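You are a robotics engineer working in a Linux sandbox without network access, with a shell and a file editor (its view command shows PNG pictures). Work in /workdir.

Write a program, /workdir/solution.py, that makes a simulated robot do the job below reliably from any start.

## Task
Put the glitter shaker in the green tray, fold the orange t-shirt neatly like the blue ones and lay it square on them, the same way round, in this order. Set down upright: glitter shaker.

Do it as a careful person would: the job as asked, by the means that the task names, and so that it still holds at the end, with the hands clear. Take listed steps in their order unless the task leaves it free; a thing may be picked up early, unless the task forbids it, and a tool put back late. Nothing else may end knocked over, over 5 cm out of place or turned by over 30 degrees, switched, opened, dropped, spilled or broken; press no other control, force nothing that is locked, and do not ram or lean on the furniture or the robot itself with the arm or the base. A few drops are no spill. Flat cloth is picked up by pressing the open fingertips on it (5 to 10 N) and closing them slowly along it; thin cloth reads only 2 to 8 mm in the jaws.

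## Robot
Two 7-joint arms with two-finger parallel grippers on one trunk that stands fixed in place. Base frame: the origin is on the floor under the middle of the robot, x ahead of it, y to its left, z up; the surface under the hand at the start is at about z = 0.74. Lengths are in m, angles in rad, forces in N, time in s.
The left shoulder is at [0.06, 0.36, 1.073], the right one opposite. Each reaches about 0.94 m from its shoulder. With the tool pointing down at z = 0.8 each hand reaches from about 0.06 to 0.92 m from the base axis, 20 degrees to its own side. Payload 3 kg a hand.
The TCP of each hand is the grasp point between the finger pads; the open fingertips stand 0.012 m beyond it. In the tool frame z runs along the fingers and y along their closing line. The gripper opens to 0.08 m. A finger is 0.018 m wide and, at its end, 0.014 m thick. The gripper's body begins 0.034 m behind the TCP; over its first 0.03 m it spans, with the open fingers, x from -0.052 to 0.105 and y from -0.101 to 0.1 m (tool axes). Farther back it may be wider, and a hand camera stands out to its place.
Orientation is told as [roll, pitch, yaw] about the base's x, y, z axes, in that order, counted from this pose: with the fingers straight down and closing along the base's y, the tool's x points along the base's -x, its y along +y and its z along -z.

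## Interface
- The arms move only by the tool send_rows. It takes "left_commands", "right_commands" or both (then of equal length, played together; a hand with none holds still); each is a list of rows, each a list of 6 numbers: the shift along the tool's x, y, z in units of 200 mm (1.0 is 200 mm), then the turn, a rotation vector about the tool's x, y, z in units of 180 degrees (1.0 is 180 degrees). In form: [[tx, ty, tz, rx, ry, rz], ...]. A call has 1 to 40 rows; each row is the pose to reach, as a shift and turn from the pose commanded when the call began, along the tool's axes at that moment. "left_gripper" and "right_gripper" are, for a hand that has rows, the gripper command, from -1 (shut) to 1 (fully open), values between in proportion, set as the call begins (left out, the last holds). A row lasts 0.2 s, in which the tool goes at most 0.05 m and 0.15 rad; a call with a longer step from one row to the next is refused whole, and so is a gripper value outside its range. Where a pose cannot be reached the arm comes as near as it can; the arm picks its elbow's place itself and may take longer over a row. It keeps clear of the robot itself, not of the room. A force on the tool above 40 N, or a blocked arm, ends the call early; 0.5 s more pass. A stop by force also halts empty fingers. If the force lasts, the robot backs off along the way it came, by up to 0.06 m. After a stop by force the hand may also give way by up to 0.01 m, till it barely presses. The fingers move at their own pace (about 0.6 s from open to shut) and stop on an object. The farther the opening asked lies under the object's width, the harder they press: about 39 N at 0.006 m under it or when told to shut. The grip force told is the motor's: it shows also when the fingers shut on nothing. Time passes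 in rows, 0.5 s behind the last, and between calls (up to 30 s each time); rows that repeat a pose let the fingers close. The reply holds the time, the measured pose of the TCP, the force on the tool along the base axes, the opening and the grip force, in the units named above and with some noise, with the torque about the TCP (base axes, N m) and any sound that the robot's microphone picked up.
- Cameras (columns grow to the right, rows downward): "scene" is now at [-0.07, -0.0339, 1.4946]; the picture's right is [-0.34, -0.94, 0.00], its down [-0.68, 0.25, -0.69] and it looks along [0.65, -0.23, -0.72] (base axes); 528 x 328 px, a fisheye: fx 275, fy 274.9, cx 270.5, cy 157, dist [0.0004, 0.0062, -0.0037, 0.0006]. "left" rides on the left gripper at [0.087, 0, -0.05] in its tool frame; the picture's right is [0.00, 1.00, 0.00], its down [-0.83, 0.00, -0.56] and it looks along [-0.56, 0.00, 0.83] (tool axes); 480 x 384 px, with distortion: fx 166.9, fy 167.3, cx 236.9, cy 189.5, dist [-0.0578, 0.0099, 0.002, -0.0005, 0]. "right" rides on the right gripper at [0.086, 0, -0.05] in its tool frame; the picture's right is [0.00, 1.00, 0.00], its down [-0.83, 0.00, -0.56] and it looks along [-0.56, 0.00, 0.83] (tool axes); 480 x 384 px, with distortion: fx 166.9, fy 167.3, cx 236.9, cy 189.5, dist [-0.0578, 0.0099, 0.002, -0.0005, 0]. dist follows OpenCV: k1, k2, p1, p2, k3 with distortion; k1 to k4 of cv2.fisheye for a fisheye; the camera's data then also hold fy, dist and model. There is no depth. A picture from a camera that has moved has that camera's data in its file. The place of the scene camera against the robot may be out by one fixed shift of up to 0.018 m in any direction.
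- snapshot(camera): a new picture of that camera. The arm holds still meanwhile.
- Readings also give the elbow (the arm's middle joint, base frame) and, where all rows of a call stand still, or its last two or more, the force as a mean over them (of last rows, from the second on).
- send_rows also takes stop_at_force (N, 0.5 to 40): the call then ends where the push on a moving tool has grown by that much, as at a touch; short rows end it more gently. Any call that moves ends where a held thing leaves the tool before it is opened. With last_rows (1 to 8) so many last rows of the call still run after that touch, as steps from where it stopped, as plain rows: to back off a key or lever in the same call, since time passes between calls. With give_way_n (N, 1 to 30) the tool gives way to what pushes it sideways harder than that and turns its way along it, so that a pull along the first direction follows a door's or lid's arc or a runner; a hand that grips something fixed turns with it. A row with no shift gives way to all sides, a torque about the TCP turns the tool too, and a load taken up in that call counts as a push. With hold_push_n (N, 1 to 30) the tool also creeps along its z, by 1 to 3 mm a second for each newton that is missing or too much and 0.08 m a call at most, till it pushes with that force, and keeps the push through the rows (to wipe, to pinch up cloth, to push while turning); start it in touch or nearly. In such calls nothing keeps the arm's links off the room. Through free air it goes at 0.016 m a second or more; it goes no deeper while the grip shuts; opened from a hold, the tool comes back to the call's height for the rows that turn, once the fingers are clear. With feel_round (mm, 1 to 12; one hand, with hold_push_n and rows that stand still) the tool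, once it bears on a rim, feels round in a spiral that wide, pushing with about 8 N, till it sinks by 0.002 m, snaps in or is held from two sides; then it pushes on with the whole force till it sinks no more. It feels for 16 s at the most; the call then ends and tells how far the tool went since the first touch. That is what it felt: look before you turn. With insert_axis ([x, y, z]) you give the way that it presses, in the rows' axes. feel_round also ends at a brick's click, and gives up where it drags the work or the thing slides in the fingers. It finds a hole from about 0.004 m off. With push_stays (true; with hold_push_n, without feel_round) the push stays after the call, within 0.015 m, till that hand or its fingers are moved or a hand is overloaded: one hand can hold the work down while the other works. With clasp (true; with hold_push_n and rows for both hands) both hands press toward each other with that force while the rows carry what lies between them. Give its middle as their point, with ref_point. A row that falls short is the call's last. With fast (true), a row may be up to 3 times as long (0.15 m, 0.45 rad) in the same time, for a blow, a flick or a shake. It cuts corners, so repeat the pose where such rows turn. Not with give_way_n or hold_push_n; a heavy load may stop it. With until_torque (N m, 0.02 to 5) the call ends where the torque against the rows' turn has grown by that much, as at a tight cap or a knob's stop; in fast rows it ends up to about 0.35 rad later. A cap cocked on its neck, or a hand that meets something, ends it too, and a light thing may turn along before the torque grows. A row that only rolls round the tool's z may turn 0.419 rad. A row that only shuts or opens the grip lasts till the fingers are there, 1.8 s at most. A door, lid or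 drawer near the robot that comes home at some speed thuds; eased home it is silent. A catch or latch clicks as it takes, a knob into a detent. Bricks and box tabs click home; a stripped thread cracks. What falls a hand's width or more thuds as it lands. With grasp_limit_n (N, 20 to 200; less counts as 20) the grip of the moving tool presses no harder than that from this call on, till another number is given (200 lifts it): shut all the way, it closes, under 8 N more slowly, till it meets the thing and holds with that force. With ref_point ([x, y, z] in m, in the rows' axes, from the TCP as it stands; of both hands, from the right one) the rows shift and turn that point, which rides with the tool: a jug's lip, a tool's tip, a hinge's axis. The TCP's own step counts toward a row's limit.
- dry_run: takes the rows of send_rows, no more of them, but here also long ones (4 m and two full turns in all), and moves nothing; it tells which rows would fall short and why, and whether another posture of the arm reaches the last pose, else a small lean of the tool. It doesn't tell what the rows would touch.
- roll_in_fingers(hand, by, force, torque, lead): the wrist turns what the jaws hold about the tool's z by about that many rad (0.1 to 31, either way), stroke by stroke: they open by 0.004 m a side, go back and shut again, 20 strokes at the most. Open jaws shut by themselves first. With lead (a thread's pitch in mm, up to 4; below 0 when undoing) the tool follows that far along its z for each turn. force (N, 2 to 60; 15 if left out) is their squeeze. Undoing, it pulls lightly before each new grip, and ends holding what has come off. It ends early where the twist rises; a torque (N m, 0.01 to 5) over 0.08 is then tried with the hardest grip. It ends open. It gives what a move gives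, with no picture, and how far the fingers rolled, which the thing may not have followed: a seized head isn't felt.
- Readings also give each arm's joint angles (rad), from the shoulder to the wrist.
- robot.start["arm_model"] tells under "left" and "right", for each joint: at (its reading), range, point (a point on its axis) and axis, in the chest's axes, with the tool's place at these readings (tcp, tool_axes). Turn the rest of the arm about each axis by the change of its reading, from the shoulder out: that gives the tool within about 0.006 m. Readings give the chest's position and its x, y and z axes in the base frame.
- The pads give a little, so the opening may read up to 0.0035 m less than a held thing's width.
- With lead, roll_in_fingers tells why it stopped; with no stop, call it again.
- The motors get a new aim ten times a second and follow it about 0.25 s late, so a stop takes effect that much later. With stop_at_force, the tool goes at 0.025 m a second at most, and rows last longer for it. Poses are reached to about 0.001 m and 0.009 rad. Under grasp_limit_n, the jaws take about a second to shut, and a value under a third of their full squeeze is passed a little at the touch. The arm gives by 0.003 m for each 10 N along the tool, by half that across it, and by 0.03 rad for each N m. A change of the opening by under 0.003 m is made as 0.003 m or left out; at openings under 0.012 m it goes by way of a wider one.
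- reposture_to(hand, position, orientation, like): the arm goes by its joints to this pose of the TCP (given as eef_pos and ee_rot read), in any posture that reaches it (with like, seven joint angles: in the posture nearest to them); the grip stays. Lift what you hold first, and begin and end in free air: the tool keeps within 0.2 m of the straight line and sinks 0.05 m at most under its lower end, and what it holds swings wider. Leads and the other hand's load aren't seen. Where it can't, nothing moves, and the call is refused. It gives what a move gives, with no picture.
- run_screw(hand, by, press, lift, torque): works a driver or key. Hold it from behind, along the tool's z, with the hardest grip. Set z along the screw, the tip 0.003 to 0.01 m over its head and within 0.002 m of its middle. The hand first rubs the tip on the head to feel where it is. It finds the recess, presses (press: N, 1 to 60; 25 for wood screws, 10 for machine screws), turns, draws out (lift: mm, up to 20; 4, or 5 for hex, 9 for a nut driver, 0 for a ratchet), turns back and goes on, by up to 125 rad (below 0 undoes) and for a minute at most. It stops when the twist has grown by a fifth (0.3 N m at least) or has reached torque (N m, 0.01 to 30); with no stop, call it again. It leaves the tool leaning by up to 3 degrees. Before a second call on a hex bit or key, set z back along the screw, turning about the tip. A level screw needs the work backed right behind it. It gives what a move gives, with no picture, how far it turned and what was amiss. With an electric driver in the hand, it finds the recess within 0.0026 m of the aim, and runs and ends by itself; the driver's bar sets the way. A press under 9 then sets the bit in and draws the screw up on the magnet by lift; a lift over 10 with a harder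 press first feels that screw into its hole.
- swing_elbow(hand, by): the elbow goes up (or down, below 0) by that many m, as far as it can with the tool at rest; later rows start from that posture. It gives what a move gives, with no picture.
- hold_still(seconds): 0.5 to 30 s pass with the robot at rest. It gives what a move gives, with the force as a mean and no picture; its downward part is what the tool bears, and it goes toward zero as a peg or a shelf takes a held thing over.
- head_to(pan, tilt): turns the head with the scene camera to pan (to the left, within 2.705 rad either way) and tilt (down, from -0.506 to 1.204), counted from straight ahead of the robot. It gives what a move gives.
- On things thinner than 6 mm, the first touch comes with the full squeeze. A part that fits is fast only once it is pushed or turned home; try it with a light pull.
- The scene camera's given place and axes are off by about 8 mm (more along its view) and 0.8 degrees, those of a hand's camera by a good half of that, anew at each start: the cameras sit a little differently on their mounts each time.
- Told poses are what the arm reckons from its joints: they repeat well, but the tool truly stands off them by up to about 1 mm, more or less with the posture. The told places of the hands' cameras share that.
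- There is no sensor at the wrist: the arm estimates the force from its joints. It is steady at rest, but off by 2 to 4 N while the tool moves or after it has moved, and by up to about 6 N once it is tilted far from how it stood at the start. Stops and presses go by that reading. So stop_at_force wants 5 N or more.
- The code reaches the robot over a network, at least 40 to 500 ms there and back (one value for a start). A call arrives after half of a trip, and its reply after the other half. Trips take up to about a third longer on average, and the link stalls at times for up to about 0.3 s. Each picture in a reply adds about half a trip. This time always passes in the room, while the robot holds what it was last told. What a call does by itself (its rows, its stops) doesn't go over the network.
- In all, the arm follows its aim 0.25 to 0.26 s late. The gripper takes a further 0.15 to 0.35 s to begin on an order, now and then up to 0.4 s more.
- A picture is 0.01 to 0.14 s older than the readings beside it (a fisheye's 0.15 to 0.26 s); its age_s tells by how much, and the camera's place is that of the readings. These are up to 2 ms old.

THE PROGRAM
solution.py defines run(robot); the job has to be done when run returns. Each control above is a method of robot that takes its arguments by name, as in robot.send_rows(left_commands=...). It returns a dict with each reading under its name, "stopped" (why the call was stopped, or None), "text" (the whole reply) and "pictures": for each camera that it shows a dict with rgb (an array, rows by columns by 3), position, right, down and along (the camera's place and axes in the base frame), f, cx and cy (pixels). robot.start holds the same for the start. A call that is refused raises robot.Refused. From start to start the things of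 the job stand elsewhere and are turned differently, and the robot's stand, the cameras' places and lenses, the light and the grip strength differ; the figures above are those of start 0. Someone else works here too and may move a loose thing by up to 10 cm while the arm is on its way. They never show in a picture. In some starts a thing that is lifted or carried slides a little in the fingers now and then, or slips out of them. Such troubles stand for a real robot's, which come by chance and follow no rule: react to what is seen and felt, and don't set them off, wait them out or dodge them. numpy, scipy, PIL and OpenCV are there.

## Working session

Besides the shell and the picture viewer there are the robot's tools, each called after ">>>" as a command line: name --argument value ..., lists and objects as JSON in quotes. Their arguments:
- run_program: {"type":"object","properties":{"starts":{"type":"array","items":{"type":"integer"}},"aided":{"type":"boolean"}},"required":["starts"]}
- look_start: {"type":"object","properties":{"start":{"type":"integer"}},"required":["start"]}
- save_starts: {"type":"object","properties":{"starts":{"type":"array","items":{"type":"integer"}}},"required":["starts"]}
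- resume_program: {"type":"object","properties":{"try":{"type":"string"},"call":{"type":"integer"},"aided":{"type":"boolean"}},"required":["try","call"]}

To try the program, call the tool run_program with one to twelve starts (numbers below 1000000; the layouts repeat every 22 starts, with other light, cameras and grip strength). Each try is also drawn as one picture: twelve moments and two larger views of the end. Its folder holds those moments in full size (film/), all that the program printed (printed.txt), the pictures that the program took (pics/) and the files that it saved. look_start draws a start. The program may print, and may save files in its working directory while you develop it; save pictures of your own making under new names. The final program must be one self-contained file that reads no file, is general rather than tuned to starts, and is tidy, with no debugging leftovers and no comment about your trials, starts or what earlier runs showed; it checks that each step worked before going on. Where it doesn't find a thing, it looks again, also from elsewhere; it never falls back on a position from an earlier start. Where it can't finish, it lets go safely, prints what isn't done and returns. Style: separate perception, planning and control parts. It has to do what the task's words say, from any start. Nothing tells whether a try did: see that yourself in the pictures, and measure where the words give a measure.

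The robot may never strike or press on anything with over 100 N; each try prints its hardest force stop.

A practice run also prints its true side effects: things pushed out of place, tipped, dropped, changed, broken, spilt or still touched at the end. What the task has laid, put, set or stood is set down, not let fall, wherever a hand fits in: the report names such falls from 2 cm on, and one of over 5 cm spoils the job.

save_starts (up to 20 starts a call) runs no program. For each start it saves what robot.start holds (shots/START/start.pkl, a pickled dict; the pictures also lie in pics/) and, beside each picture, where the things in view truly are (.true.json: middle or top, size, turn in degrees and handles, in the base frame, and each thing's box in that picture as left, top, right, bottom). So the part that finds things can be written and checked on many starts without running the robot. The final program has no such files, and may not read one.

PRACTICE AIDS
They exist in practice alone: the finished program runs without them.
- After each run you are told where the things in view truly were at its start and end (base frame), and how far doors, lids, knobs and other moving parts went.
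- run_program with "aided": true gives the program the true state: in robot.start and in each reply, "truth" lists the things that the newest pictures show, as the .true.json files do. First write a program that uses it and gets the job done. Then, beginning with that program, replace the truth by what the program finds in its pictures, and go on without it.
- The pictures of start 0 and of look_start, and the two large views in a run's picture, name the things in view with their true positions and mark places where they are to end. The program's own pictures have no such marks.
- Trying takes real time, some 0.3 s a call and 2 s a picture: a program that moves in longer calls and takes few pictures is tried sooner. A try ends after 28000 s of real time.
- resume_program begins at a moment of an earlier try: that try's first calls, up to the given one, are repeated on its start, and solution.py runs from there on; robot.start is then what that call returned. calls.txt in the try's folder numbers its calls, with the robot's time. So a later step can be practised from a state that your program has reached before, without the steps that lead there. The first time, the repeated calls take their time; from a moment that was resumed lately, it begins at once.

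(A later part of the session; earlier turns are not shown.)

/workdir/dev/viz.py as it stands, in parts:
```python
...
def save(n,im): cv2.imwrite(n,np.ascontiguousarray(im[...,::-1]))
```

>>> run_program --starts '[232,233,234,235,236,237,238,239,240,241,242,243]' --aided false

```text
start 232: the program ran to its end; ended at 310 s after 126 calls; force stops 0; side effects: none; picture: runs/069_start232/film.png
truly, at the start (base frame, m): glitter shaker middle [0.647, -0.236, 0.766], turned -32.0 degrees; green tray top [0.719, 0.327, 0.744], turned -82.0 degrees; orange t-shirt middle [0.766, 0.045, 0.75], its own corners (two of the hem, then the upper outer ends) [[0.702, 0.139, 0.767], [0.681, 0.098, 0.742], [0.765, 0.229, 0.758], [0.737, -0.226, 0.741]], the middle of its top edge [0.736, -0.036, 0.772], 42% lying open; small tray middle [0.719, 0.327, 0.752], turned -82.0 degrees; folded blue t-shirt middle [0.769, -0.462, 0.771], turned -97.0 degrees; folded blue t-shirt middle [0.778, -0.477, 0.75], turned -99.0 degrees
truly, at the end (base frame, m): glitter shaker middle [0.716, 0.322, 0.77], turned -33.0 degrees; green tray top [0.719, 0.327, 0.744], turned -82.0 degrees; orange t-shirt middle [0.762, -0.456, 0.794], its own corners (two of the hem, then the upper outer ends) [[0.853, -0.444, 0.789], [0.84, -0.521, 0.787], [0.846, -0.45, 0.8], [0.831, -0.42, 0.798]], the middle of its top edge [0.885, -0.476, 0.772], 28% lying open; folded blue t-shirt middle [0.761, -0.455, 0.771], turned -100.0 degrees; folded blue t-shirt middle [0.769, -0.469, 0.75], turned -103.0 degrees; small tray middle [0.719, 0.327, 0.752], turned -82.0 degrees
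The job is done.

start 233: the program ran to its end; ended at 323 s after 124 calls; force stops 0; side effects: none; picture: runs/069_start233/film.png
truly, at the start (base frame, m): glitter shaker middle [0.63, -0.32, 0.766], turned 38.0 degrees; green tray top [0.758, 0.342, 0.744], turned -78.0 degrees; orange t-shirt middle [0.726, 0.051, 0.75], its own corners (two of the hem, then the upper outer ends) [[0.66, 0.143, 0.767], [0.64, 0.102, 0.742], [0.72, 0.236, 0.758], [0.704, -0.221, 0.741]], the middle of its top edge [0.698, -0.03, 0.772], 42% lying open; small tray middle [0.758, 0.342, 0.752], turned -78.0 degrees
truly, at the end (base frame, m): glitter shaker middle [0.751, 0.344, 0.77], turned 57.0 degrees; green tray top [0.758, 0.342, 0.744], turned -78.0 degrees; orange t-shirt middle [0.748, -0.503, 0.795], its own corners (two of the hem, then the upper outer ends) [[0.845, -0.48, 0.789], [0.824, -0.552, 0.795], [0.814, -0.509, 0.798], [0.807, -0.462, 0.793]], the middle of its top edge [0.862, -0.537, 0.78], 28% lying open; folded blue t-shirt middle [0.748, -0.498, 0.771], turned -105.0 degrees; folded blue t-shirt middle [0.756, -0.508, 0.75], turned -108.0 degrees; small tray middle [0.758, 0.342, 0.752], turned -78.0 degrees
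The job is done.

start 234: the program ran to its end; ended at 311 s after 125 calls; force stops 0; side effects: none; picture: runs/069_start234/film.png
truly, at the start (base frame, m): glitter shaker middle [0.788, -0.342, 0.766], turned 146.0 degrees; green tray top [0.68, 0.333, 0.744], turned -52.0 degrees; orange t-shirt middle [0.808, 0.06, 0.75], its own corners (two of the hem, then the upper outer ends) [[0.74, 0.151, 0.767], [0.721, 0.109, 0.742], [0.797, 0.245, 0.758], [0.795, -0.212, 0.741]], the middle of its top edge [0.783, -0.021, 0.772], 42% lying open; small tray middle [0.68, 0.333, 0.752], turned -52.0 degrees; folded blue t-shirt middle [0.78, -0.501, 0.771], turned -89.0 degrees; folded blue t-shirt middle [0.79, -0.509, 0.75], turned -92.0 degrees
truly, at the end (base frame, m): glitter shaker middle [0.675, 0.332, 0.77], turned 101.0 degrees; green tray top [0.68, 0.333, 0.744], turned -52.0 degrees; orange t-shirt middle [0.771, -0.503, 0.795], its own corners (two of the hem, then the upper outer ends) [[0.862, -0.458, 0.787], [0.845, -0.552, 0.797], [0.82, -0.517, 0.786], [0.825, -0.486, 0.797]], the middle of its top edge [0.894, -0.507, 0.782], 28% lying open; small tray middle [0.68, 0.333, 0.752], turned -52.0 degrees; folded blue t-shirt middle [0.776, -0.5, 0.771], turned -92.0 degrees; folded blue t-shirt middle [0.786, -0.509, 0.75], turned -96.0 degrees
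The job is done.

start 235: the program ran to its end; ended at 295 s after 124 calls; force stops 0; side effects: none; picture: runs/069_start235/film.png
truly, at the start (base frame, m): glitter shaker middle [0.67, -0.227, 0.766], turned 88.0 degrees; green tray top [0.793, 0.328, 0.744], turned -62.0 degrees; orange t-shirt middle [0.76, 0.047, 0.75], its own corners (two of the hem, then the upper outer ends) [[0.701, 0.144, 0.767], [0.678, 0.104, 0.742], [0.768, 0.232, 0.758], [0.719, -0.222, 0.741]], the middle of its top edge [0.726, -0.032, 0.772], 42% lying open; small tray middle [0.793, 0.328, 0.752], turned -62.0 degrees; folded blue t-shirt middle [0.751, -0.492, 0.771], turned -71.0 degrees; folded blue t-shirt middle [0.764, -0.49, 0.75], turned -73.0 degrees
truly, at the end (base frame, m): glitter shaker middle [0.788, 0.331, 0.77], turned 60.0 degrees; green tray top [0.793, 0.328, 0.744], turned -62.0 degrees; orange t-shirt middle [0.746, -0.491, 0.795], its own corners (two of the hem, then the upper outer ends) [[0.815, -0.427, 0.789], [0.824, -0.508, 0.796], [0.814, -0.511, 0.791], [0.799, -0.44, 0.794]], the middle of its top edge [0.872, -0.458, 0.781], 28% lying open; folded blue t-shirt middle [0.752, -0.491, 0.771], turned -75.0 degrees; folded blue t-shirt middle [0.764, -0.486, 0.75], turned -78.0 degrees; small tray middle [0.793, 0.328, 0.752], turned -62.0 degrees
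The job is done.

start 236: the program ran to its end; ended at 322 s after 135 calls; force stops 0; side effects: none; picture: runs/069_start236/film.png
truly, at the start (base frame, m): glitter shaker middle [0.596, -0.2, 0.766], turned 52.0 degrees; green tray top [0.792, 0.428, 0.744], turned -126.0 degrees; orange t-shirt middle [0.759, 0.162, 0.75], its own corners (two of the hem, then the upper outer ends) [[0.693, 0.254, 0.767], [0.674, 0.213, 0.742], [0.753, 0.347, 0.758], [0.739, -0.11, 0.741]], the middle of its top edge [0.732, 0.081, 0.772], 42% lying open
truly, at the end (base frame, m): glitter shaker middle [0.787, 0.426, 0.77], turned 47.0 degrees; green tray top [0.792, 0.428, 0.744], turned -126.0 degrees; orange t-shirt middle [0.765, -0.396, 0.795], its own corners (two of the hem, then the upper outer ends) [[0.852, -0.41, 0.788], [0.828, -0.462, 0.795], [0.805, -0.417, 0.787], [0.819, -0.406, 0.793]], the middle of its top edge [0.887, -0.427, 0.782], 27% lying open; folded blue t-shirt middle [0.774, -0.389, 0.771], turned -103.0 degrees; folded blue t-shirt middle [0.782, -0.399, 0.75], turned -104.0 degrees; small tray middle [0.792, 0.428, 0.752], turned -126.0 degrees
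The job is done.

start 237: the program ran to its end; ended at 305 s after 124 calls; force stops 0; side effects: none; picture: runs/069_start237/film.png
truly, at the start (base frame, m): glitter shaker middle [0.695, -0.235, 0.766], turned 15.0 degrees; green tray top [0.652, 0.351, 0.744], turned -92.0 degrees; orange t-shirt middle [0.754, 0.089, 0.75], its own corners (two of the hem, then the upper outer ends) [[0.694, 0.186, 0.767], [0.672, 0.146, 0.742], [0.761, 0.274, 0.758], [0.714, -0.18, 0.741]], the middle of its top edge [0.72, 0.01, 0.772], 42% lying open; small tray middle [0.652, 0.351, 0.752], turned -92.0 degrees; folded blue t-shirt middle [0.757, -0.425, 0.771], turned -104.0 degrees; folded blue t-shirt middle [0.764, -0.438, 0.75], turned -106.0 degrees
truly, at the end (base frame, m): glitter shaker middle [0.649, 0.352, 0.77], turned -13.0 degrees; green tray top [0.652, 0.351, 0.744], turned -92.0 degrees; orange t-shirt middle [0.735, -0.426, 0.795], its own corners (two of the hem, then the upper outer ends) [[0.836, -0.43, 0.791], [0.791, -0.511, 0.797], [0.79, -0.459, 0.801], [0.798, -0.428, 0.793]], the middle of its top edge [0.846, -0.464, 0.783], 28% lying open; folded blue t-shirt middle [0.748, -0.422, 0.771], turned -106.0 degrees; small tray middle [0.652, 0.351, 0.752], turned -92.0 degrees; folded blue t-shirt middle [0.755, -0.432, 0.75], turned -109.0 degrees
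The job is done.

start 238: the program ran to its end; ended at 302 s after 129 calls; force stops 0; side effects: none; picture: runs/069_start238/film.png
truly, at the start (base frame, m): glitter shaker middle [0.729, -0.305, 0.766], turned -120.0 degrees; green tray top [0.743, 0.315, 0.744], turned -118.0 degrees; orange t-shirt middle [0.704, 0.048, 0.75], its own corners (two of the hem, then the upper outer ends) [[0.648, 0.146, 0.767], [0.624, 0.108, 0.742], [0.718, 0.232, 0.758], [0.653, -0.22, 0.741]], the middle of its top edge [0.667, -0.03, 0.772], 42% lying open; small tray middle [0.743, 0.315, 0.752], turned -118.0 degrees; folded blue t-shirt middle [0.684, -0.468, 0.771], turned -96.0 degrees; folded blue t-shirt middle [0.693, -0.482, 0.75], turned -99.0 degrees
truly, at the end (base frame, m): glitter shaker middle [0.737, 0.314, 0.77], turned -163.0 degrees; green tray top [0.743, 0.315, 0.744], turned -118.0 degrees; orange t-shirt middle [0.677, -0.47, 0.795], its own corners (two of the hem, then the upper outer ends) [[0.773, -0.449, 0.787], [0.758, -0.54, 0.787], [0.715, -0.518, 0.799], [0.737, -0.43, 0.791]], the middle of its top edge [0.802, -0.486, 0.782], 28% lying open; folded blue t-shirt middle [0.685, -0.467, 0.771], turned -97.0 degrees; folded blue t-shirt middle [0.694, -0.48, 0.75], turned -100.0 degrees; small tray middle [0.743, 0.315, 0.752], turned -118.0 degrees
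The job is done.

start 239: the program ran to its end; ended at 294 s after 122 calls; force stops 0; side effects: none; picture: runs/069_start239/film.png
truly, at the start (base frame, m): glitter shaker middle [0.66, -0.283, 0.766], turned 158.0 degrees; green tray top [0.773, 0.348, 0.744], turned -77.0 degrees; orange t-shirt middle [0.781, 0.059, 0.75], its own corners (two of the hem, then the upper outer ends) [[0.717, 0.152, 0.767], [0.696, 0.111, 0.742], [0.779, 0.243, 0.758], [0.755, -0.212, 0.741]], the middle of its top edge [0.752, -0.022, 0.772], 42% lying open; small tray middle [0.773, 0.348, 0.752], turned -77.0 degrees
truly, at the end (base frame, m): glitter shaker middle [0.765, 0.345, 0.77], turned 158.0 degrees; green tray top [0.773, 0.348, 0.744], turned -77.0 degrees; orange t-shirt middle [0.72, -0.487, 0.792], its own corners (two of the hem, then the upper outer ends) [[0.814, -0.502, 0.789], [0.765, -0.567, 0.788], [0.708, -0.592, 0.741], [0.786, -0.489, 0.796]], the middle of its top edge [0.842, -0.533, 0.781], 30% lying open; folded blue t-shirt middle [0.734, -0.474, 0.771], turned -113.0 degrees; folded blue t-shirt middle [0.741, -0.479, 0.75], turned -116.0 degrees; small tray middle [0.773, 0.348, 0.752], turned -77.0 degrees; glue bottle middle [1.01, -0.65, 0.827], turned -75.0 degrees
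Not done: fold the shirt in half and lay it on the pile (an edge of the folded shirt lies 2.6 cm off that of the pile).

start 240: the program ran to its end; ended at 296 s after 125 calls; force stops 0; side effects: none; picture: runs/069_start240/film.png
truly, at the start (base frame, m): glitter shaker middle [0.631, -0.247, 0.766], turned 143.0 degrees; green tray top [0.761, 0.285, 0.744], turned -55.0 degrees; orange t-shirt middle [0.688, 0.012, 0.75], its own corners (two of the hem, then the upper outer ends) [[0.617, 0.1, 0.767], [0.599, 0.058, 0.742], [0.672, 0.195, 0.758], [0.682, -0.261, 0.741]], the middle of its top edge [0.665, -0.071, 0.772], 42% lying open; folded blue t-shirt middle [0.706, -0.526, 0.771], turned -111.0 degrees; folded blue t-shirt middle [0.712, -0.535, 0.75], turned -113.0 degrees; small tray middle [0.761, 0.285, 0.752], turned -55.0 degrees
truly, at the end (base frame, m): glitter shaker middle [0.755, 0.289, 0.77], turned 115.0 degrees; green tray top [0.761, 0.285, 0.744], turned -55.0 degrees; orange t-shirt middle [0.699, -0.536, 0.795], its own corners (two of the hem, then the upper outer ends) [[0.777, -0.545, 0.795], [0.773, -0.608, 0.788], [0.758, -0.549, 0.79], [0.767, -0.527, 0.793]], the middle of its top edge [0.818, -0.578, 0.782], 28% lying open; folded blue t-shirt middle [0.705, -0.523, 0.771], turned -110.0 degrees; folded blue t-shirt middle [0.712, -0.53, 0.75], turned -112.0 degrees; small tray middle [0.761, 0.285, 0.752], turned -55.0 degrees
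The job is done.

start 241: the program ran to its end; ended at 306 s after 131 calls; force stops 0; side effects: none; picture: runs/069_start241/film.png
truly, at the start (base frame, m): glitter shaker middle [0.656, -0.312, 0.766], turned -108.0 degrees; green tray top [0.818, 0.237, 0.744], turned -81.0 degrees; orange t-shirt middle [0.74, -0.038, 0.75], its own corners (two of the hem, then the upper outer ends) [[0.675, 0.055, 0.767], [0.655, 0.014, 0.742], [0.737, 0.146, 0.758], [0.715, -0.309, 0.741]], the middle of its top edge [0.711, -0.119, 0.772], 42% lying open; small tray middle [0.818, 0.237, 0.752], turned -81.0 degrees
truly, at the end (base frame, m): glitter shaker middle [0.813, 0.236, 0.77], turned -127.0 degrees; green tray top [0.818, 0.237, 0.744], turned -81.0 degrees; orange t-shirt middle [0.779, -0.472, 0.794], its own corners (two of the hem, then the upper outer ends) [[0.861, -0.452, 0.791], [0.862, -0.531, 0.787], [0.84, -0.445, 0.808], [0.856, -0.43, 0.8]], the middle of its top edge [0.903, -0.49, 0.775], 28% lying open; folded blue t-shirt middle [0.776, -0.47, 0.771], turned -94.0 degrees; folded blue t-shirt middle [0.786, -0.48, 0.75], turned -96.0 degrees; small tray middle [0.818, 0.237, 0.752], turned -81.0 degrees
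The job is done.

start 242: the program ran to its end; ended at 295 s after 124 calls; force stops 0; side effects: none; picture: runs/069_start242/film.png
truly, at the start (base frame, m): glitter shaker middle [0.706, -0.282, 0.766], turned 119.0 degrees; green tray top [0.74, 0.353, 0.744], turned -93.0 degrees; orange t-shirt middle [0.704, 0.06, 0.75], its own corners (two of the hem, then the upper outer ends) [[0.644, 0.157, 0.767], [0.622, 0.117, 0.742], [0.71, 0.245, 0.758], [0.664, -0.209, 0.741]], the middle of its top edge [0.67, -0.019, 0.772], 42% lying open; small tray middle [0.74, 0.353, 0.752], turned -93.0 degrees
truly, at the end (base frame, m): glitter shaker middle [0.736, 0.354, 0.77], turned 167.0 degrees; green tray top [0.74, 0.353, 0.744], turned -93.0 degrees; orange t-shirt middle [0.713, -0.49, 0.795], its own corners (two of the hem, then the upper outer ends) [[0.802, -0.459, 0.787], [0.792, -0.543, 0.792], [0.769, -0.487, 0.802], [0.776, -0.434, 0.795]], the middle of its top edge [0.834, -0.495, 0.784], 27% lying open; folded blue t-shirt middle [0.718, -0.488, 0.771], turned -94.0 degrees; folded blue t-shirt middle [0.727, -0.498, 0.75], turned -97.0 degrees; small tray middle [0.74, 0.353, 0.752], turned -93.0 degrees
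The job is done.

start 243: the program ran to its end; ended at 270 s after 114 calls; force stops 0; side effects: none; picture: runs/069_start243/film.png
truly, at the start (base frame, m): glitter shaker middle [0.626, -0.147, 0.766], turned 40.0 degrees; green tray top [0.696, 0.459, 0.744], turned -90.0 degrees; orange t-shirt middle [0.681, 0.139, 0.75], its own corners (two of the hem, then the upper outer ends) [[0.613, 0.23, 0.767], [0.594, 0.188, 0.742], [0.671, 0.324, 0.757], [0.665, -0.133, 0.741]], the middle of its top edge [0.654, 0.058, 0.772], 42% lying open; folded blue t-shirt middle [0.697, -0.363, 0.771], turned -82.0 degrees; folded blue t-shirt middle [0.711, -0.364, 0.75], turned -85.0 degrees; small tray middle [0.696, 0.459, 0.752], turned -90.0 degrees
truly, at the end (base frame, m): glitter shaker middle [0.69, 0.461, 0.77], turned 11.0 degrees; green tray top [0.696, 0.459, 0.744], turned -90.0 degrees; orange t-shirt middle [0.687, -0.357, 0.799], its own corners (two of the hem, then the upper outer ends) [[0.757, -0.3, 0.788], [0.765, -0.405, 0.785], [0.753, -0.383, 0.797], [0.731, -0.307, 0.811]], the middle of its top edge [0.794, -0.344, 0.783], 26% lying open; folded blue t-shirt middle [0.69, -0.356, 0.771], turned -85.0 degrees; folded blue t-shirt middle [0.704, -0.359, 0.75], turned -88.0 degrees; small tray middle [0.696, 0.459, 0.752], turned -90.0 degrees
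The job is done.
```

```bash
cd /workdir; python3 dev/judge.py 069 232:0.761:-0.455:-100 233:0.748:-0.498:-105 234:0.776:-0.5:-92 235:0.752:-0.491:-75 236:0.774:-0.389:-103 237:0.748:-0.422:-106 238:0.685:-0.467:-97 239:0.734:-0.474:-113 240:0.705:-0.523:-110 241:0.776:-0.47:-94 242:0.718:-0.488:-94 243:0.69:-0.356:-85; ls runs/069_start239/pics runs/069_start239/film
```

```text
232 u -122..130=252 v -109..104=214 | fold -92..98=191 mid -101..100=202 collar -107..104=212
233 u -119..117=236 v -119..99=219 | fold -101..94=195 mid -115..96=211 collar -119..99=219
234 u -127..116=244 v -113..99=213 | fold -104..95=200 mid -112..96=209 collar -113..99=213
235 u -129..121=251 v -101..102=204 | fold -93..94=188 mid -98..97=195 collar -100..102=203
236 u -130..122=253 v -116..92=209 | fold -96..87=184 mid -110..90=200 collar -116..92=209
237 u -126..119=245 v -129..98=228 | fold -103..92=196 mid -119..95=214 collar -129..98=228
238 u -131..121=252 v -111..95=207 | fold -107..95=202 mid -110..91=202 collar -110..93=204
239 u -129..126=255 v -140..93=234 | fold -107..86=193 mid -135..91=226 collar -140..93=233
240 u -122..125=247 v -125..88=213 | fold -98..86=185 mid -119..86=205 collar -125..87=213
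241 u -119..131=250 v -113..100=214 | fold -99..91=190 mid -108..97=205 collar -113..100=213
242 u -130..118=248 v -106..96=203 | fold -102..91=193 mid -105..93=199 collar -105..96=202
243 u -125..115=240 v -102..107=209 | fold -100..99=199 mid -101..103=205 collar -99..105=205
runs/069_start239/film:
00_0s.png
01_20s.png
02_41s.png
03_58s.png
04_82s.png
05_103s.png
06_121s.png
07_145s.png
08_175s.png
09_215s.png
10_258s.png
11_294s.png

runs/069_start239/pics:
000_left.json
000_left.png
000_right.json
000_right.png
000_scene.json
000_scene.png
002_left.json
002_left.png
003_right.json
003_right.png
004_right.json
004_right.png
008_right.json
008_right.png
021_left.json
021_left.png
032_left.json
032_left.png
033_left.json
033_left.png
036_left.json
036_left.png
040_right.json
040_right.png
047_left.json
047_left.png
060_right.json
060_right.png
079_left.json
079_left.png
092_left.json
092_left.png
102_left.json
102_left.png
116_left.json
116_left.png
119_right.json
119_right.png
127_right.json
127_right.png
143_right.json
143_right.png
154_right.json
154_right.png
```

View /workdir/tmp/b.png

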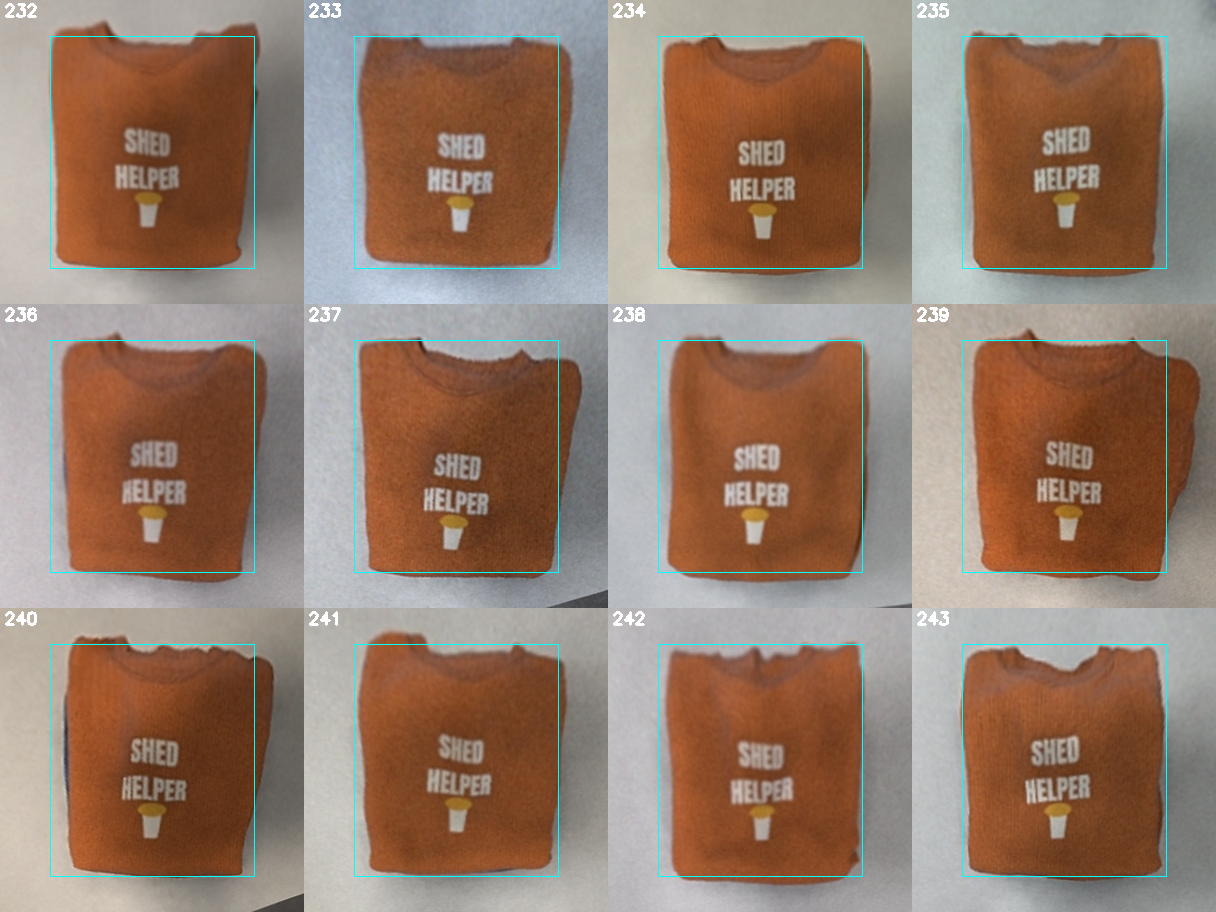

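View /workdir/runs/069_start239/film.png

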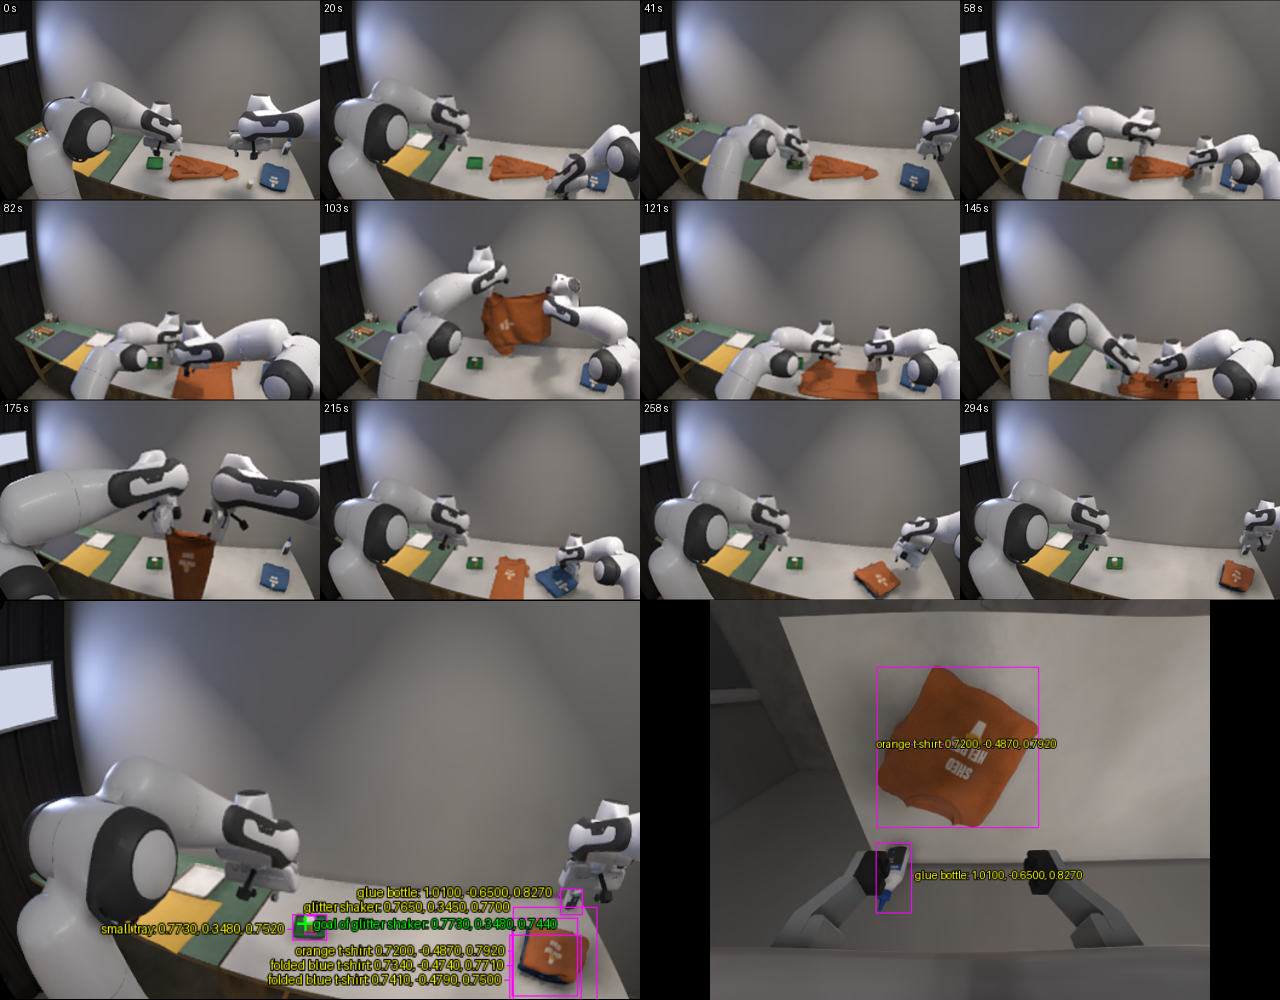

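```bash
cd /workdir; ls dev; python3 - <<'E'
from PIL import Image
import glob
rows=[]
for s in (239,237,240,235):
    fs=sorted(glob.glob(f'runs/069_start{s}/pics/*_left.png'))
    fs=[f for f in fs][-5:-1]
    print(s,fs)
    rows.append([Image.open(f).convert('RGB').crop((40,0,440,300)) for f in fs])
W=Image.new('RGB',(400*4,300*4))
for i,r in enumerate(rows):
    for j,im in enumerate(r): W.paste(im,(400*j,300*i))
W.save('tmp/a.png')
E
```

```text
_x.py
b.sh
base.py
cam.py
dbg.py
ds.py
e1.py
e10.py
e11.py
e12.py
e13.py
e14.py
e15.py
e16.py
e17.py
e18.py
e19.py
e2.py
e20.py
e21.py
e22.py
e23.py
e24.py
e25.py
e26.py
e27.py
e28.py
e29.py
e3.py
e30.py
e4.py
e5.py
e6.py
e7.py
e8.py
e9.py
ed.py
fin.py
fin2.py
final.sh
hang.py
judge.py
kin.py
lg.sh
mk.sh
multi.py
ov.py
pick.py
pinch.py
plans.py
res.sh
rs.sh
rv.sh
sheet.py
show.sh
sum.sh
t1.py
t10.py
t11.py
t12.py
t2.py
t3.py
t4.py
t5.py
t6.py
t7.py
t8.py
t9.py
tsh.py
util.py
viz.py
zoomsh.py
239 ['runs/069_start239/pics/047_left.png', 'runs/069_start239/pics/079_left.png', 'runs/069_start239/pics/092_left.png', 'runs/069_start239/pics/102_left.png']
237 ['runs/069_start237/pics/092_left.png', 'runs/069_start237/pics/102_left.png', 'runs/069_start237/pics/117_left.png', 'runs/069_start237/pics/155_left.png']
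240 ['runs/069_start240/pics/094_left.png', 'runs/069_start240/pics/103_left.png', 'runs/069_start240/pics/117_left.png', 'runs/069_start240/pics/155_left.png']
235 ['runs/069_start235/pics/091_left.png', 'runs/069_start235/pics/101_left.png', 'runs/069_start235/pics/115_left.png', 'runs/069_start235/pics/152_left.png']
```

View /workdir/tmp/a.png

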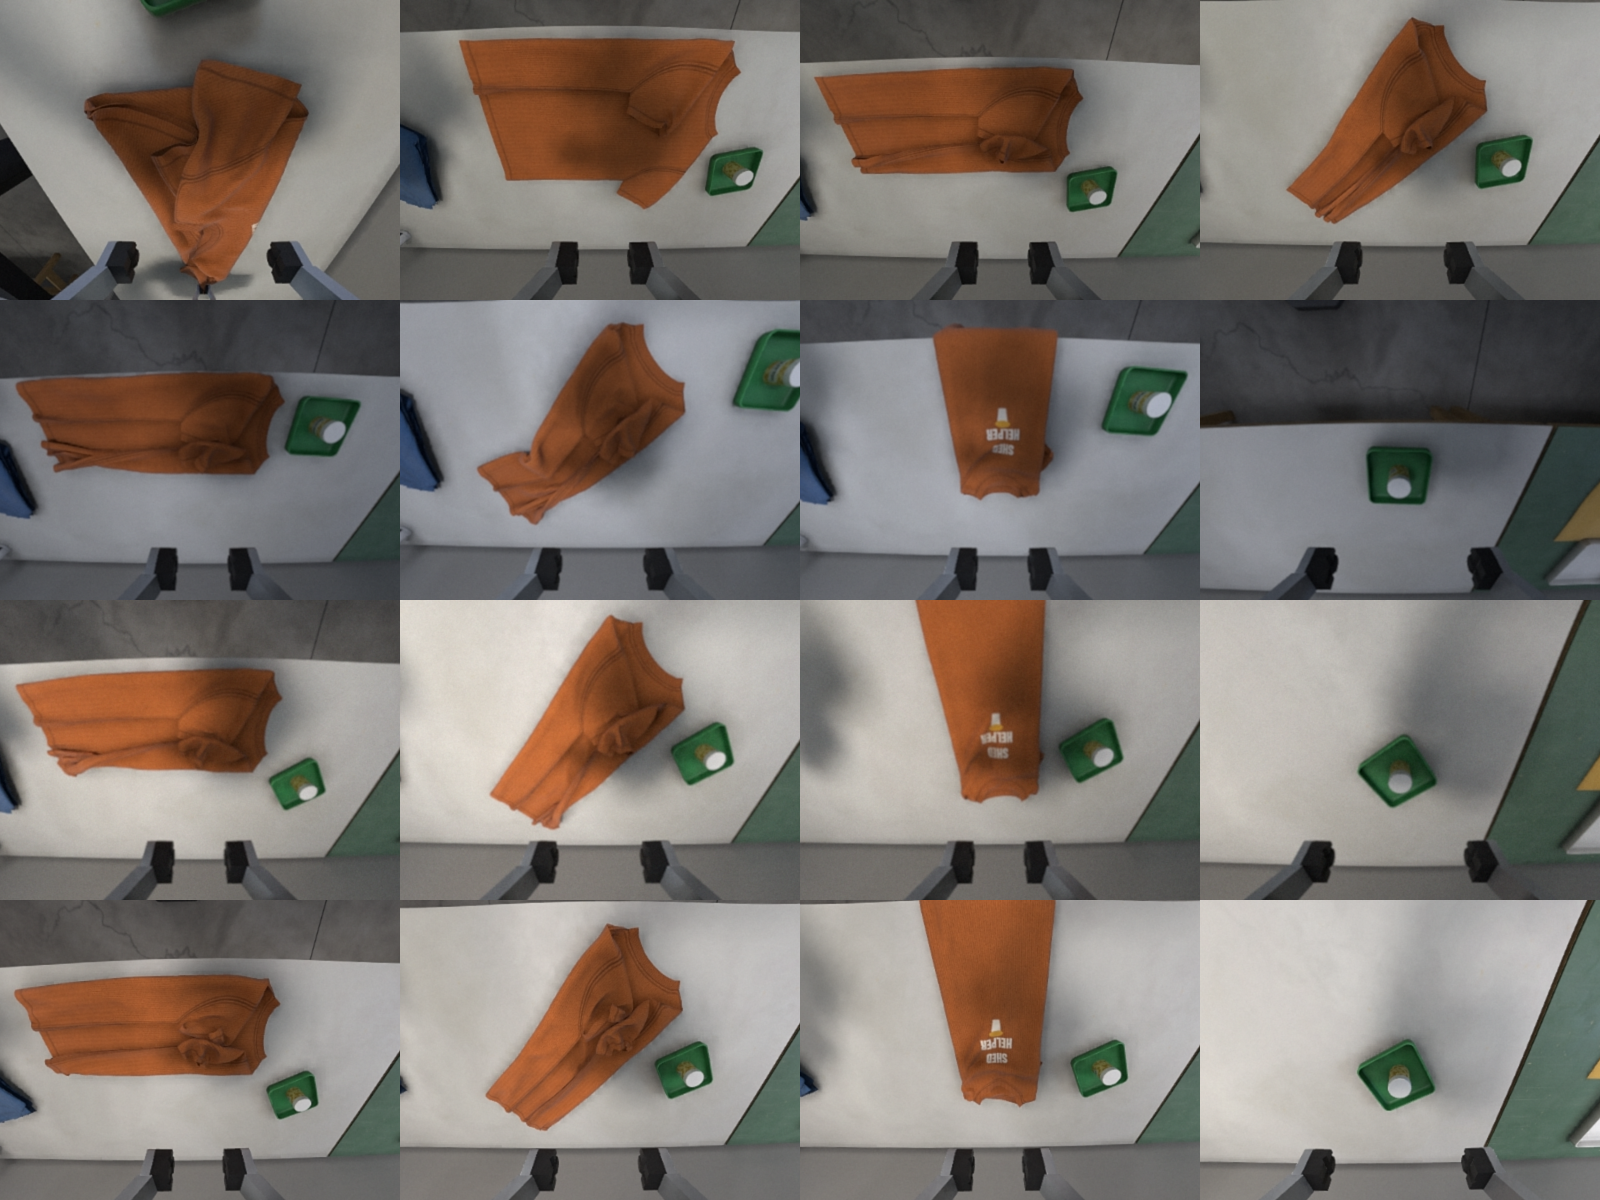

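```bash
cd /workdir; python3 - <<'E'
from PIL import Image
import glob
d='runs/069_start239/pics/'
fs=['079_left','092_left','102_left','116_left','127_right','143_right']
W=Image.new('RGB',(600*3,450*2))
for i,f in enumerate(fs):
    W.paste(Image.open(d+f+'.png').convert('RGB').crop((80,0,400,240)).resize((600,450),Image.LANCZOS),(600*(i%3),450*(i//3)))
W.save('tmp/a.png')
E
cat runs/069_start239/calls.txt | sed -n 45,125p | cut -c1-150
```

```text
45 77.2 s send_rows
46 78.7 s send_rows
47 81.7 s send_rows
48 81.8 s snapshot
49 83.4 s send_rows
50 85.0 s send_rows
51 86.4 s send_rows
52 87.5 s send_rows
53 96.3 s send_rows
54 99.1 s send_rows
55 102.5 s send_rows
56 108.4 s send_rows
57 111.4 s send_rows
58 112.6 s send_rows
59 114.1 s send_rows
60 115.9 s send_rows
61 117.8 s send_rows
62 117.9 s snapshot
63 121.0 s send_rows
64 122.7 s send_rows
65 124.9 s send_rows
66 126.0 s send_rows
67 128.6 s send_rows
68 134.2 s send_rows
69 135.7 s send_rows
70 137.5 s send_rows
71 138.9 s send_rows
72 139.1 s snapshot
73 144.6 s send_rows
74 146.2 s send_rows
75 147.1 s send_rows
76 149.9 s send_rows
77 151.1 s send_rows
78 153.9 s send_rows
79 155.7 s send_rows
80 155.8 s snapshot
81 162.4 s send_rows
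82 164.3 s send_rows
83 166.7 s send_rows
84 168.5 s send_rows
85 174.6 s send_rows
86 180.0 s send_rows
87 181.3 s send_rows
88 182.8 s send_rows
89 185.2 s send_rows
90 188.3 s send_rows
91 188.4 s snapshot
92 190.7 s send_rows
93 192.6 s send_rows
94 192.7 s snapshot
95 195.9 s send_rows
96 198.9 s send_rows
97 215.2 s send_rows
98 216.6 s send_rows
99 220.8 s send_rows
100 220.9 s snapshot
101 226.5 s send_rows
102 228.3 s send_rows
103 229.2 s send_rows
104 234.8 s send_rows
105 235.9 s send_rows
106 240.6 s send_rows
107 244.4 s send_rows
108 246.9 s send_rows
109 248.3 s send_rows
110 253.2 s send_rows
111 257.6 s send_rows
112 261.6 s send_rows
113 261.8 s snapshot
114 264.0 s send_rows
115 264.9 s send_rows
116 265.7 s send_rows
117 270.4 s send_rows
118 273.4 s send_rows
119 289.3 s send_rows
120 290.7 s send_rows
121 293.4 s send_rows
122 293.5 s snapshot
```

View /workdir/tmp/a.png

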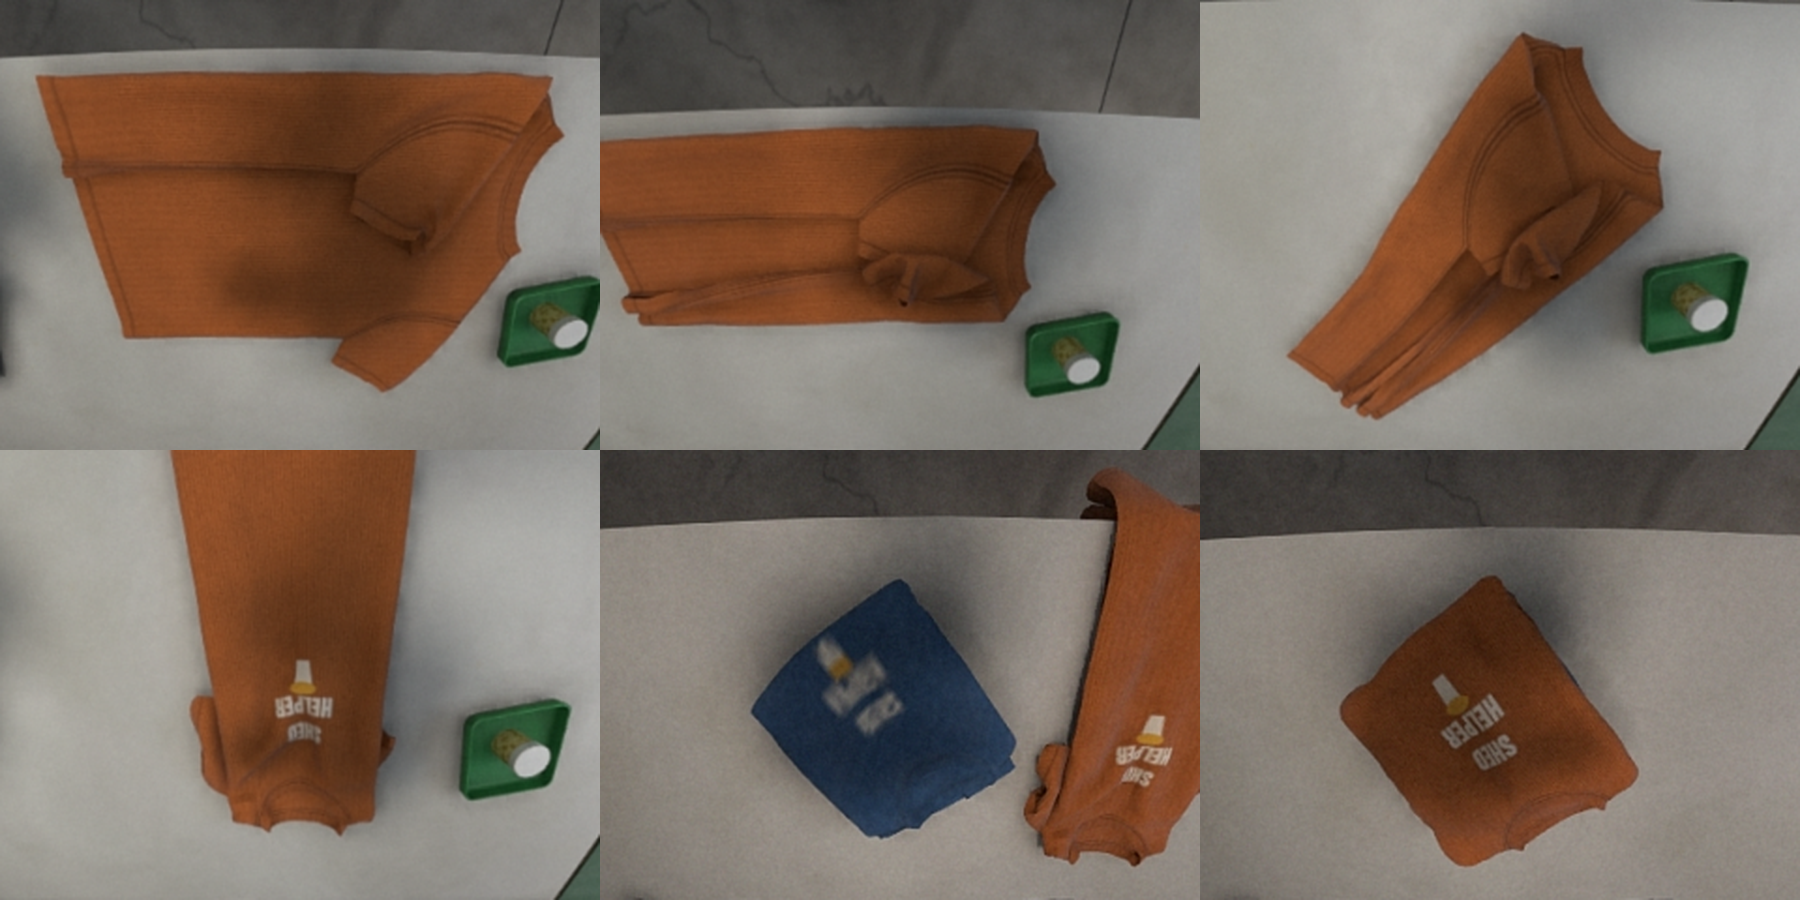

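```bash
cd /workdir; ls runs | sed 's/_start.*//' | sort | uniq -c | tail -32 | tr '\n' ' '; cat src/z_dev.py; cat dev/b.sh; cat dev/t1.py; cat dev/rs.sh dev/res.sh dev/sum.sh
```

```text
      1 038       1 039       6 040       6 041       1 042       8 043       9 044       1 045       1 046       1 047       1 048       1 049      10 050      12 051      12 052      10 053       6 054       1 055      12 056       1 057       1 058       1 059      12 060       1 061      12 062      12 063      12 064       8 065       2 066       4 067      10 068      12 069 
# ================= development harness
import os, pickle, time, traceback
START = int(os.path.basename(os.getcwd()).split('start')[-1]) if 'start' in os.path.basename(os.getcwd()) else -1
FILM = set(); import sys; _out = sys.stdout
PICS = {}; TAG = ['x', 0]; T0 = time.time()
def brief(truth):
    out = []
    for t in truth or []:
        n = t['name']
        if n == 'orange t-shirt': out.append('shirt ABCD %s N %s' % (t['own_corners'], t['neck']))
        elif n in ('glitter shaker', 'small tray', 'folded blue t-shirt'): out.append('%s %s %s %s' % (n[:7], t['centre'], t['yaw'], t.get('tilt')))
    return ' | '.join(out)
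class Spy:
    def __init__(s, robot): s.r = robot; s.start = robot.start; s.Refused = robot.Refused; s.calls = 0
    def __getattr__(s, k): return getattr(s.r, k)
    def send_rows(s, **kw):
        r = s.r.send_rows(**kw); s.calls += 1
        hs = [h for h in HANDS if h + '_commands' in kw]
        print('  %d t%.0f n%d' % (s.calls, r['clock'], len(kw[hs[0] + '_commands'])), *['%s%s F%s w%s' % (h[0], r[h + '_eef_pos'], r[h + '_contact_force'], r[h + '_grip_width']) for h in hs])
        for l in r['text'].split('\n'):
            if l and not l.startswith(('stops so far', 'left_', 'right_', 'chest', 'head', 'clock', 'left joints', 'right joints', 'truth')): print('  >>', l[:260])
        if TAG[0] in FILM and len(kw[hs[0] + '_commands']) > 6: s.snapshot('scene')
        return r
    def snapshot(s, camera):
        r = s.r.snapshot(camera=camera); s.calls += 1
        name = '%s%d%s' % (TAG[0], TAG[1], camera[0]); TAG[1] += 1
        p = dict(r['pictures'][camera]); p['things'] = r.get('truth'); PICS[name] = p; p['name'] = name; s.last = p
        for t in r.get('truth') or []:
            if t['name'] == 'orange t-shirt': p['truth'] = t
        print('  %d PIC' % s.calls, name, brief(r.get('truth')))
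        return r
_view = Eyes.view
def view(self, hand):
    v = _view(self, hand); p = self.robot.last; p['told'] = p['position']; p['position'] = v.eye; p['shift'] = v.shift
    return v
Eyes.view = view
def _noisy(f):
    def g(*a):
        r = f(*a); print('strip', r[0].origin, np.degrees(r[0].angle), r[1]); return r
    return g
fit_strip, fit_waist = _noisy(fit_strip), _noisy(fit_waist)
_misfit = misfit
def misfit(*a):
    r = _misfit(*a); print('note misfit', r); return r
def state(job):
    d = {k: (('F', v.origin, v.angle) if isinstance(v, Frame) else v) for k, v in job.__dict__.items() if k not in ('arms', 'eyes')}
    return dict(job=d, shifts=job.eyes.shifts, pose={h: (p.place, p.yaw, p.lean) for h, p in job.arms.pose.items()})
def restore(job, st):
    for k, v in st['job'].items(): setattr(job, k, Frame(v[1], v[2]) if isinstance(v, tuple) and len(v) == 3 and isinstance(v[0], str) else v)
    job.eyes.shifts = st['shifts']; job.arms.pose = {h: Pose(*p) for h, p in st['pose'].items()}
def dev_run(robot, steps, st=None):
    spy = Spy(robot); robot.start.setdefault('pictures', {}); job = Job(spy); states = {}
    sys.stdout = open('log.txt', 'w', buffering=1); verdict = 'DONE'
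    if st: restore(job, st)
    else: robot.head_to(pan=0.0, tilt=0.7); spy.calls += 1
    try:
        for tag, step in steps:
            TAG[:] = [tag, 0]; print('== %s call %d real %.0f' % (tag, spy.calls, time.time() - T0))
            states[tag] = dict(state(job), call=spy.calls)
            getattr(job, step)() if isinstance(step, str) else step(job)
        states['end'] = dict(state(job), call=spy.calls)
        print('DONE real %.0f' % (time.time() - T0))
    except Exception as e:
        print('FAIL', tag, repr(e)); traceback.print_exc(file=sys.stdout); verdict = 'FAIL %s %r' % (tag, e)
    pickle.dump(PICS, open('pics.pkl', 'wb')); pickle.dump(states, open('states.pkl', 'wb'))
    sys.stdout = _out; print(verdict[:160])
def overview(job):
    y = job.shirt.origin[1]
    job.arms.move(dict(left=Pose([0.66, y + 0.35, 1.04], 0.0), right=Pose([0.66, y + 0.04, 1.04], 0.0)))
    job.eyes.view('left'); job.eyes.view('right')
def top_view(job):
    x, y = job.pile.origin
    job.arms.move(dict(left=PARKED['left']), dict(right=Pose([x - 0.02, y, 1.02], 0.0)), grip={'right': OPEN})
    job.eyes.view('right')
    job.arms.robot.last['pile'] = (job.pile.origin, job.pile.angle)
    T = job.arms.robot.last['things'] or []
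    blue = sorted([t for t in T if 'blue' in t['name']], key=lambda t: -t['centre'][2])
    P = Frame(blue[0]['centre'], np.radians(blue[0]['yaw'] + 90)) if blue else job.pile
    job.arms.robot.last['pile'] = (P.origin, P.angle)
    for t in T:
        if 'orange' in t['name']: print('bundle', (1000 * P.local(np.array(t['corners'])[:, :2])).round().astype(int).tolist(), 'neck', (1000 * P.local(t['neck'][:2])).round().astype(int).tolist(), 'top', t['top_z'], 'home', (1000 * (P.origin - job.pile_home.origin)).round().astype(int).tolist(), round(np.degrees(P.angle - job.pile_home.angle)))
STEPS = [('a','survey'),('b','place_shaker'),('c','spread_shirt'),('d','fold_near_side'),('e','fold_far_side'),('f','turn_strip'),('g','turn_face_up'),('h','fetch_pile'),('i','lay_on_pile'),('j',top_view),('k','return_pile'),('l',top_view),('m','last_look')]
cd /workdir; cat src/a_geom.py src/b_see.py src/c_plan.py src/d_ctrl.py src/e_job.py src/z_dev.py dev/$1.py > solution.py; python3 -m pyflakes solution.py 2>/dev/null | head; python3 -c "exec(open('solution.py').read())"; date
def run(robot):
    dev_run(robot, STEPS)
# rs.sh RUN_START TAG exp : build with state embedded as ST
cd /workdir; python3 - "$1" "$2" <<'P'
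import sys,pickle,base64
st=pickle.load(open('/workdir/runs/%s/states.pkl'%sys.argv[1],'rb'))[sys.argv[2]]
open('/workdir/tmp/st.py','w').write('import base64\nST=pickle.loads(base64.b64decode(%r))\n'%base64.b64encode(pickle.dumps(st)))
print('call',st['call'])
P
cat src/a_geom.py src/b_see.py src/c_plan.py src/d_ctrl.py src/e_job.py src/z_dev.py tmp/st.py dev/$3.py > solution.py; python3 -c "exec(open('solution.py').read())"; date
# res.sh RUN starts...
r=$1; shift; cd /workdir
for s in "$@"; do f=runs/${r}_start$s/log.txt; echo "$s $(grep '>>' $f | grep -vc 'as much as was asked')>> $(grep '^strip' $f | awk '{printf "%.3f ", $NF}') $(grep '^note' $f | cut -c6-17) $(grep '^FAIL' $f | cut -c1-90) $(grep '^bundle' $f | tail -1 | python3 -c "
import sys,re
l=sys.stdin.read()
if l:
    c=eval(l[7:l.index(']]')+2]); far=sorted([p for p in c if p[0]>0],key=lambda p:-p[1]); near=sorted([p for p in c if p[0]<0],key=lambda p:-p[1])
    print('collar',far[0][1],far[-1][1],'=',far[0][1]-far[-1][1],'u',far[0][0],far[-1][0],'| fold',near[0][1],near[-1][1],'=',near[0][1]-near[-1][1],'u',near[0][0],near[-1][0],l[l.index('neck'):].strip())")"; done
# sum.sh run starts... 
r=$1; shift
for s in "$@"; do echo "-- $s $(grep -c 'passed its limit' /workdir/runs/${r}_start$s/log.txt) stops"; grep -E '^(strip|pile|FAIL|bundle|note)' /workdir/runs/${r}_start$s/log.txt | sed -E 's/([0-9]\.[0-9]{3})[0-9]+/\1/g' | cut -c1-140; done
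```

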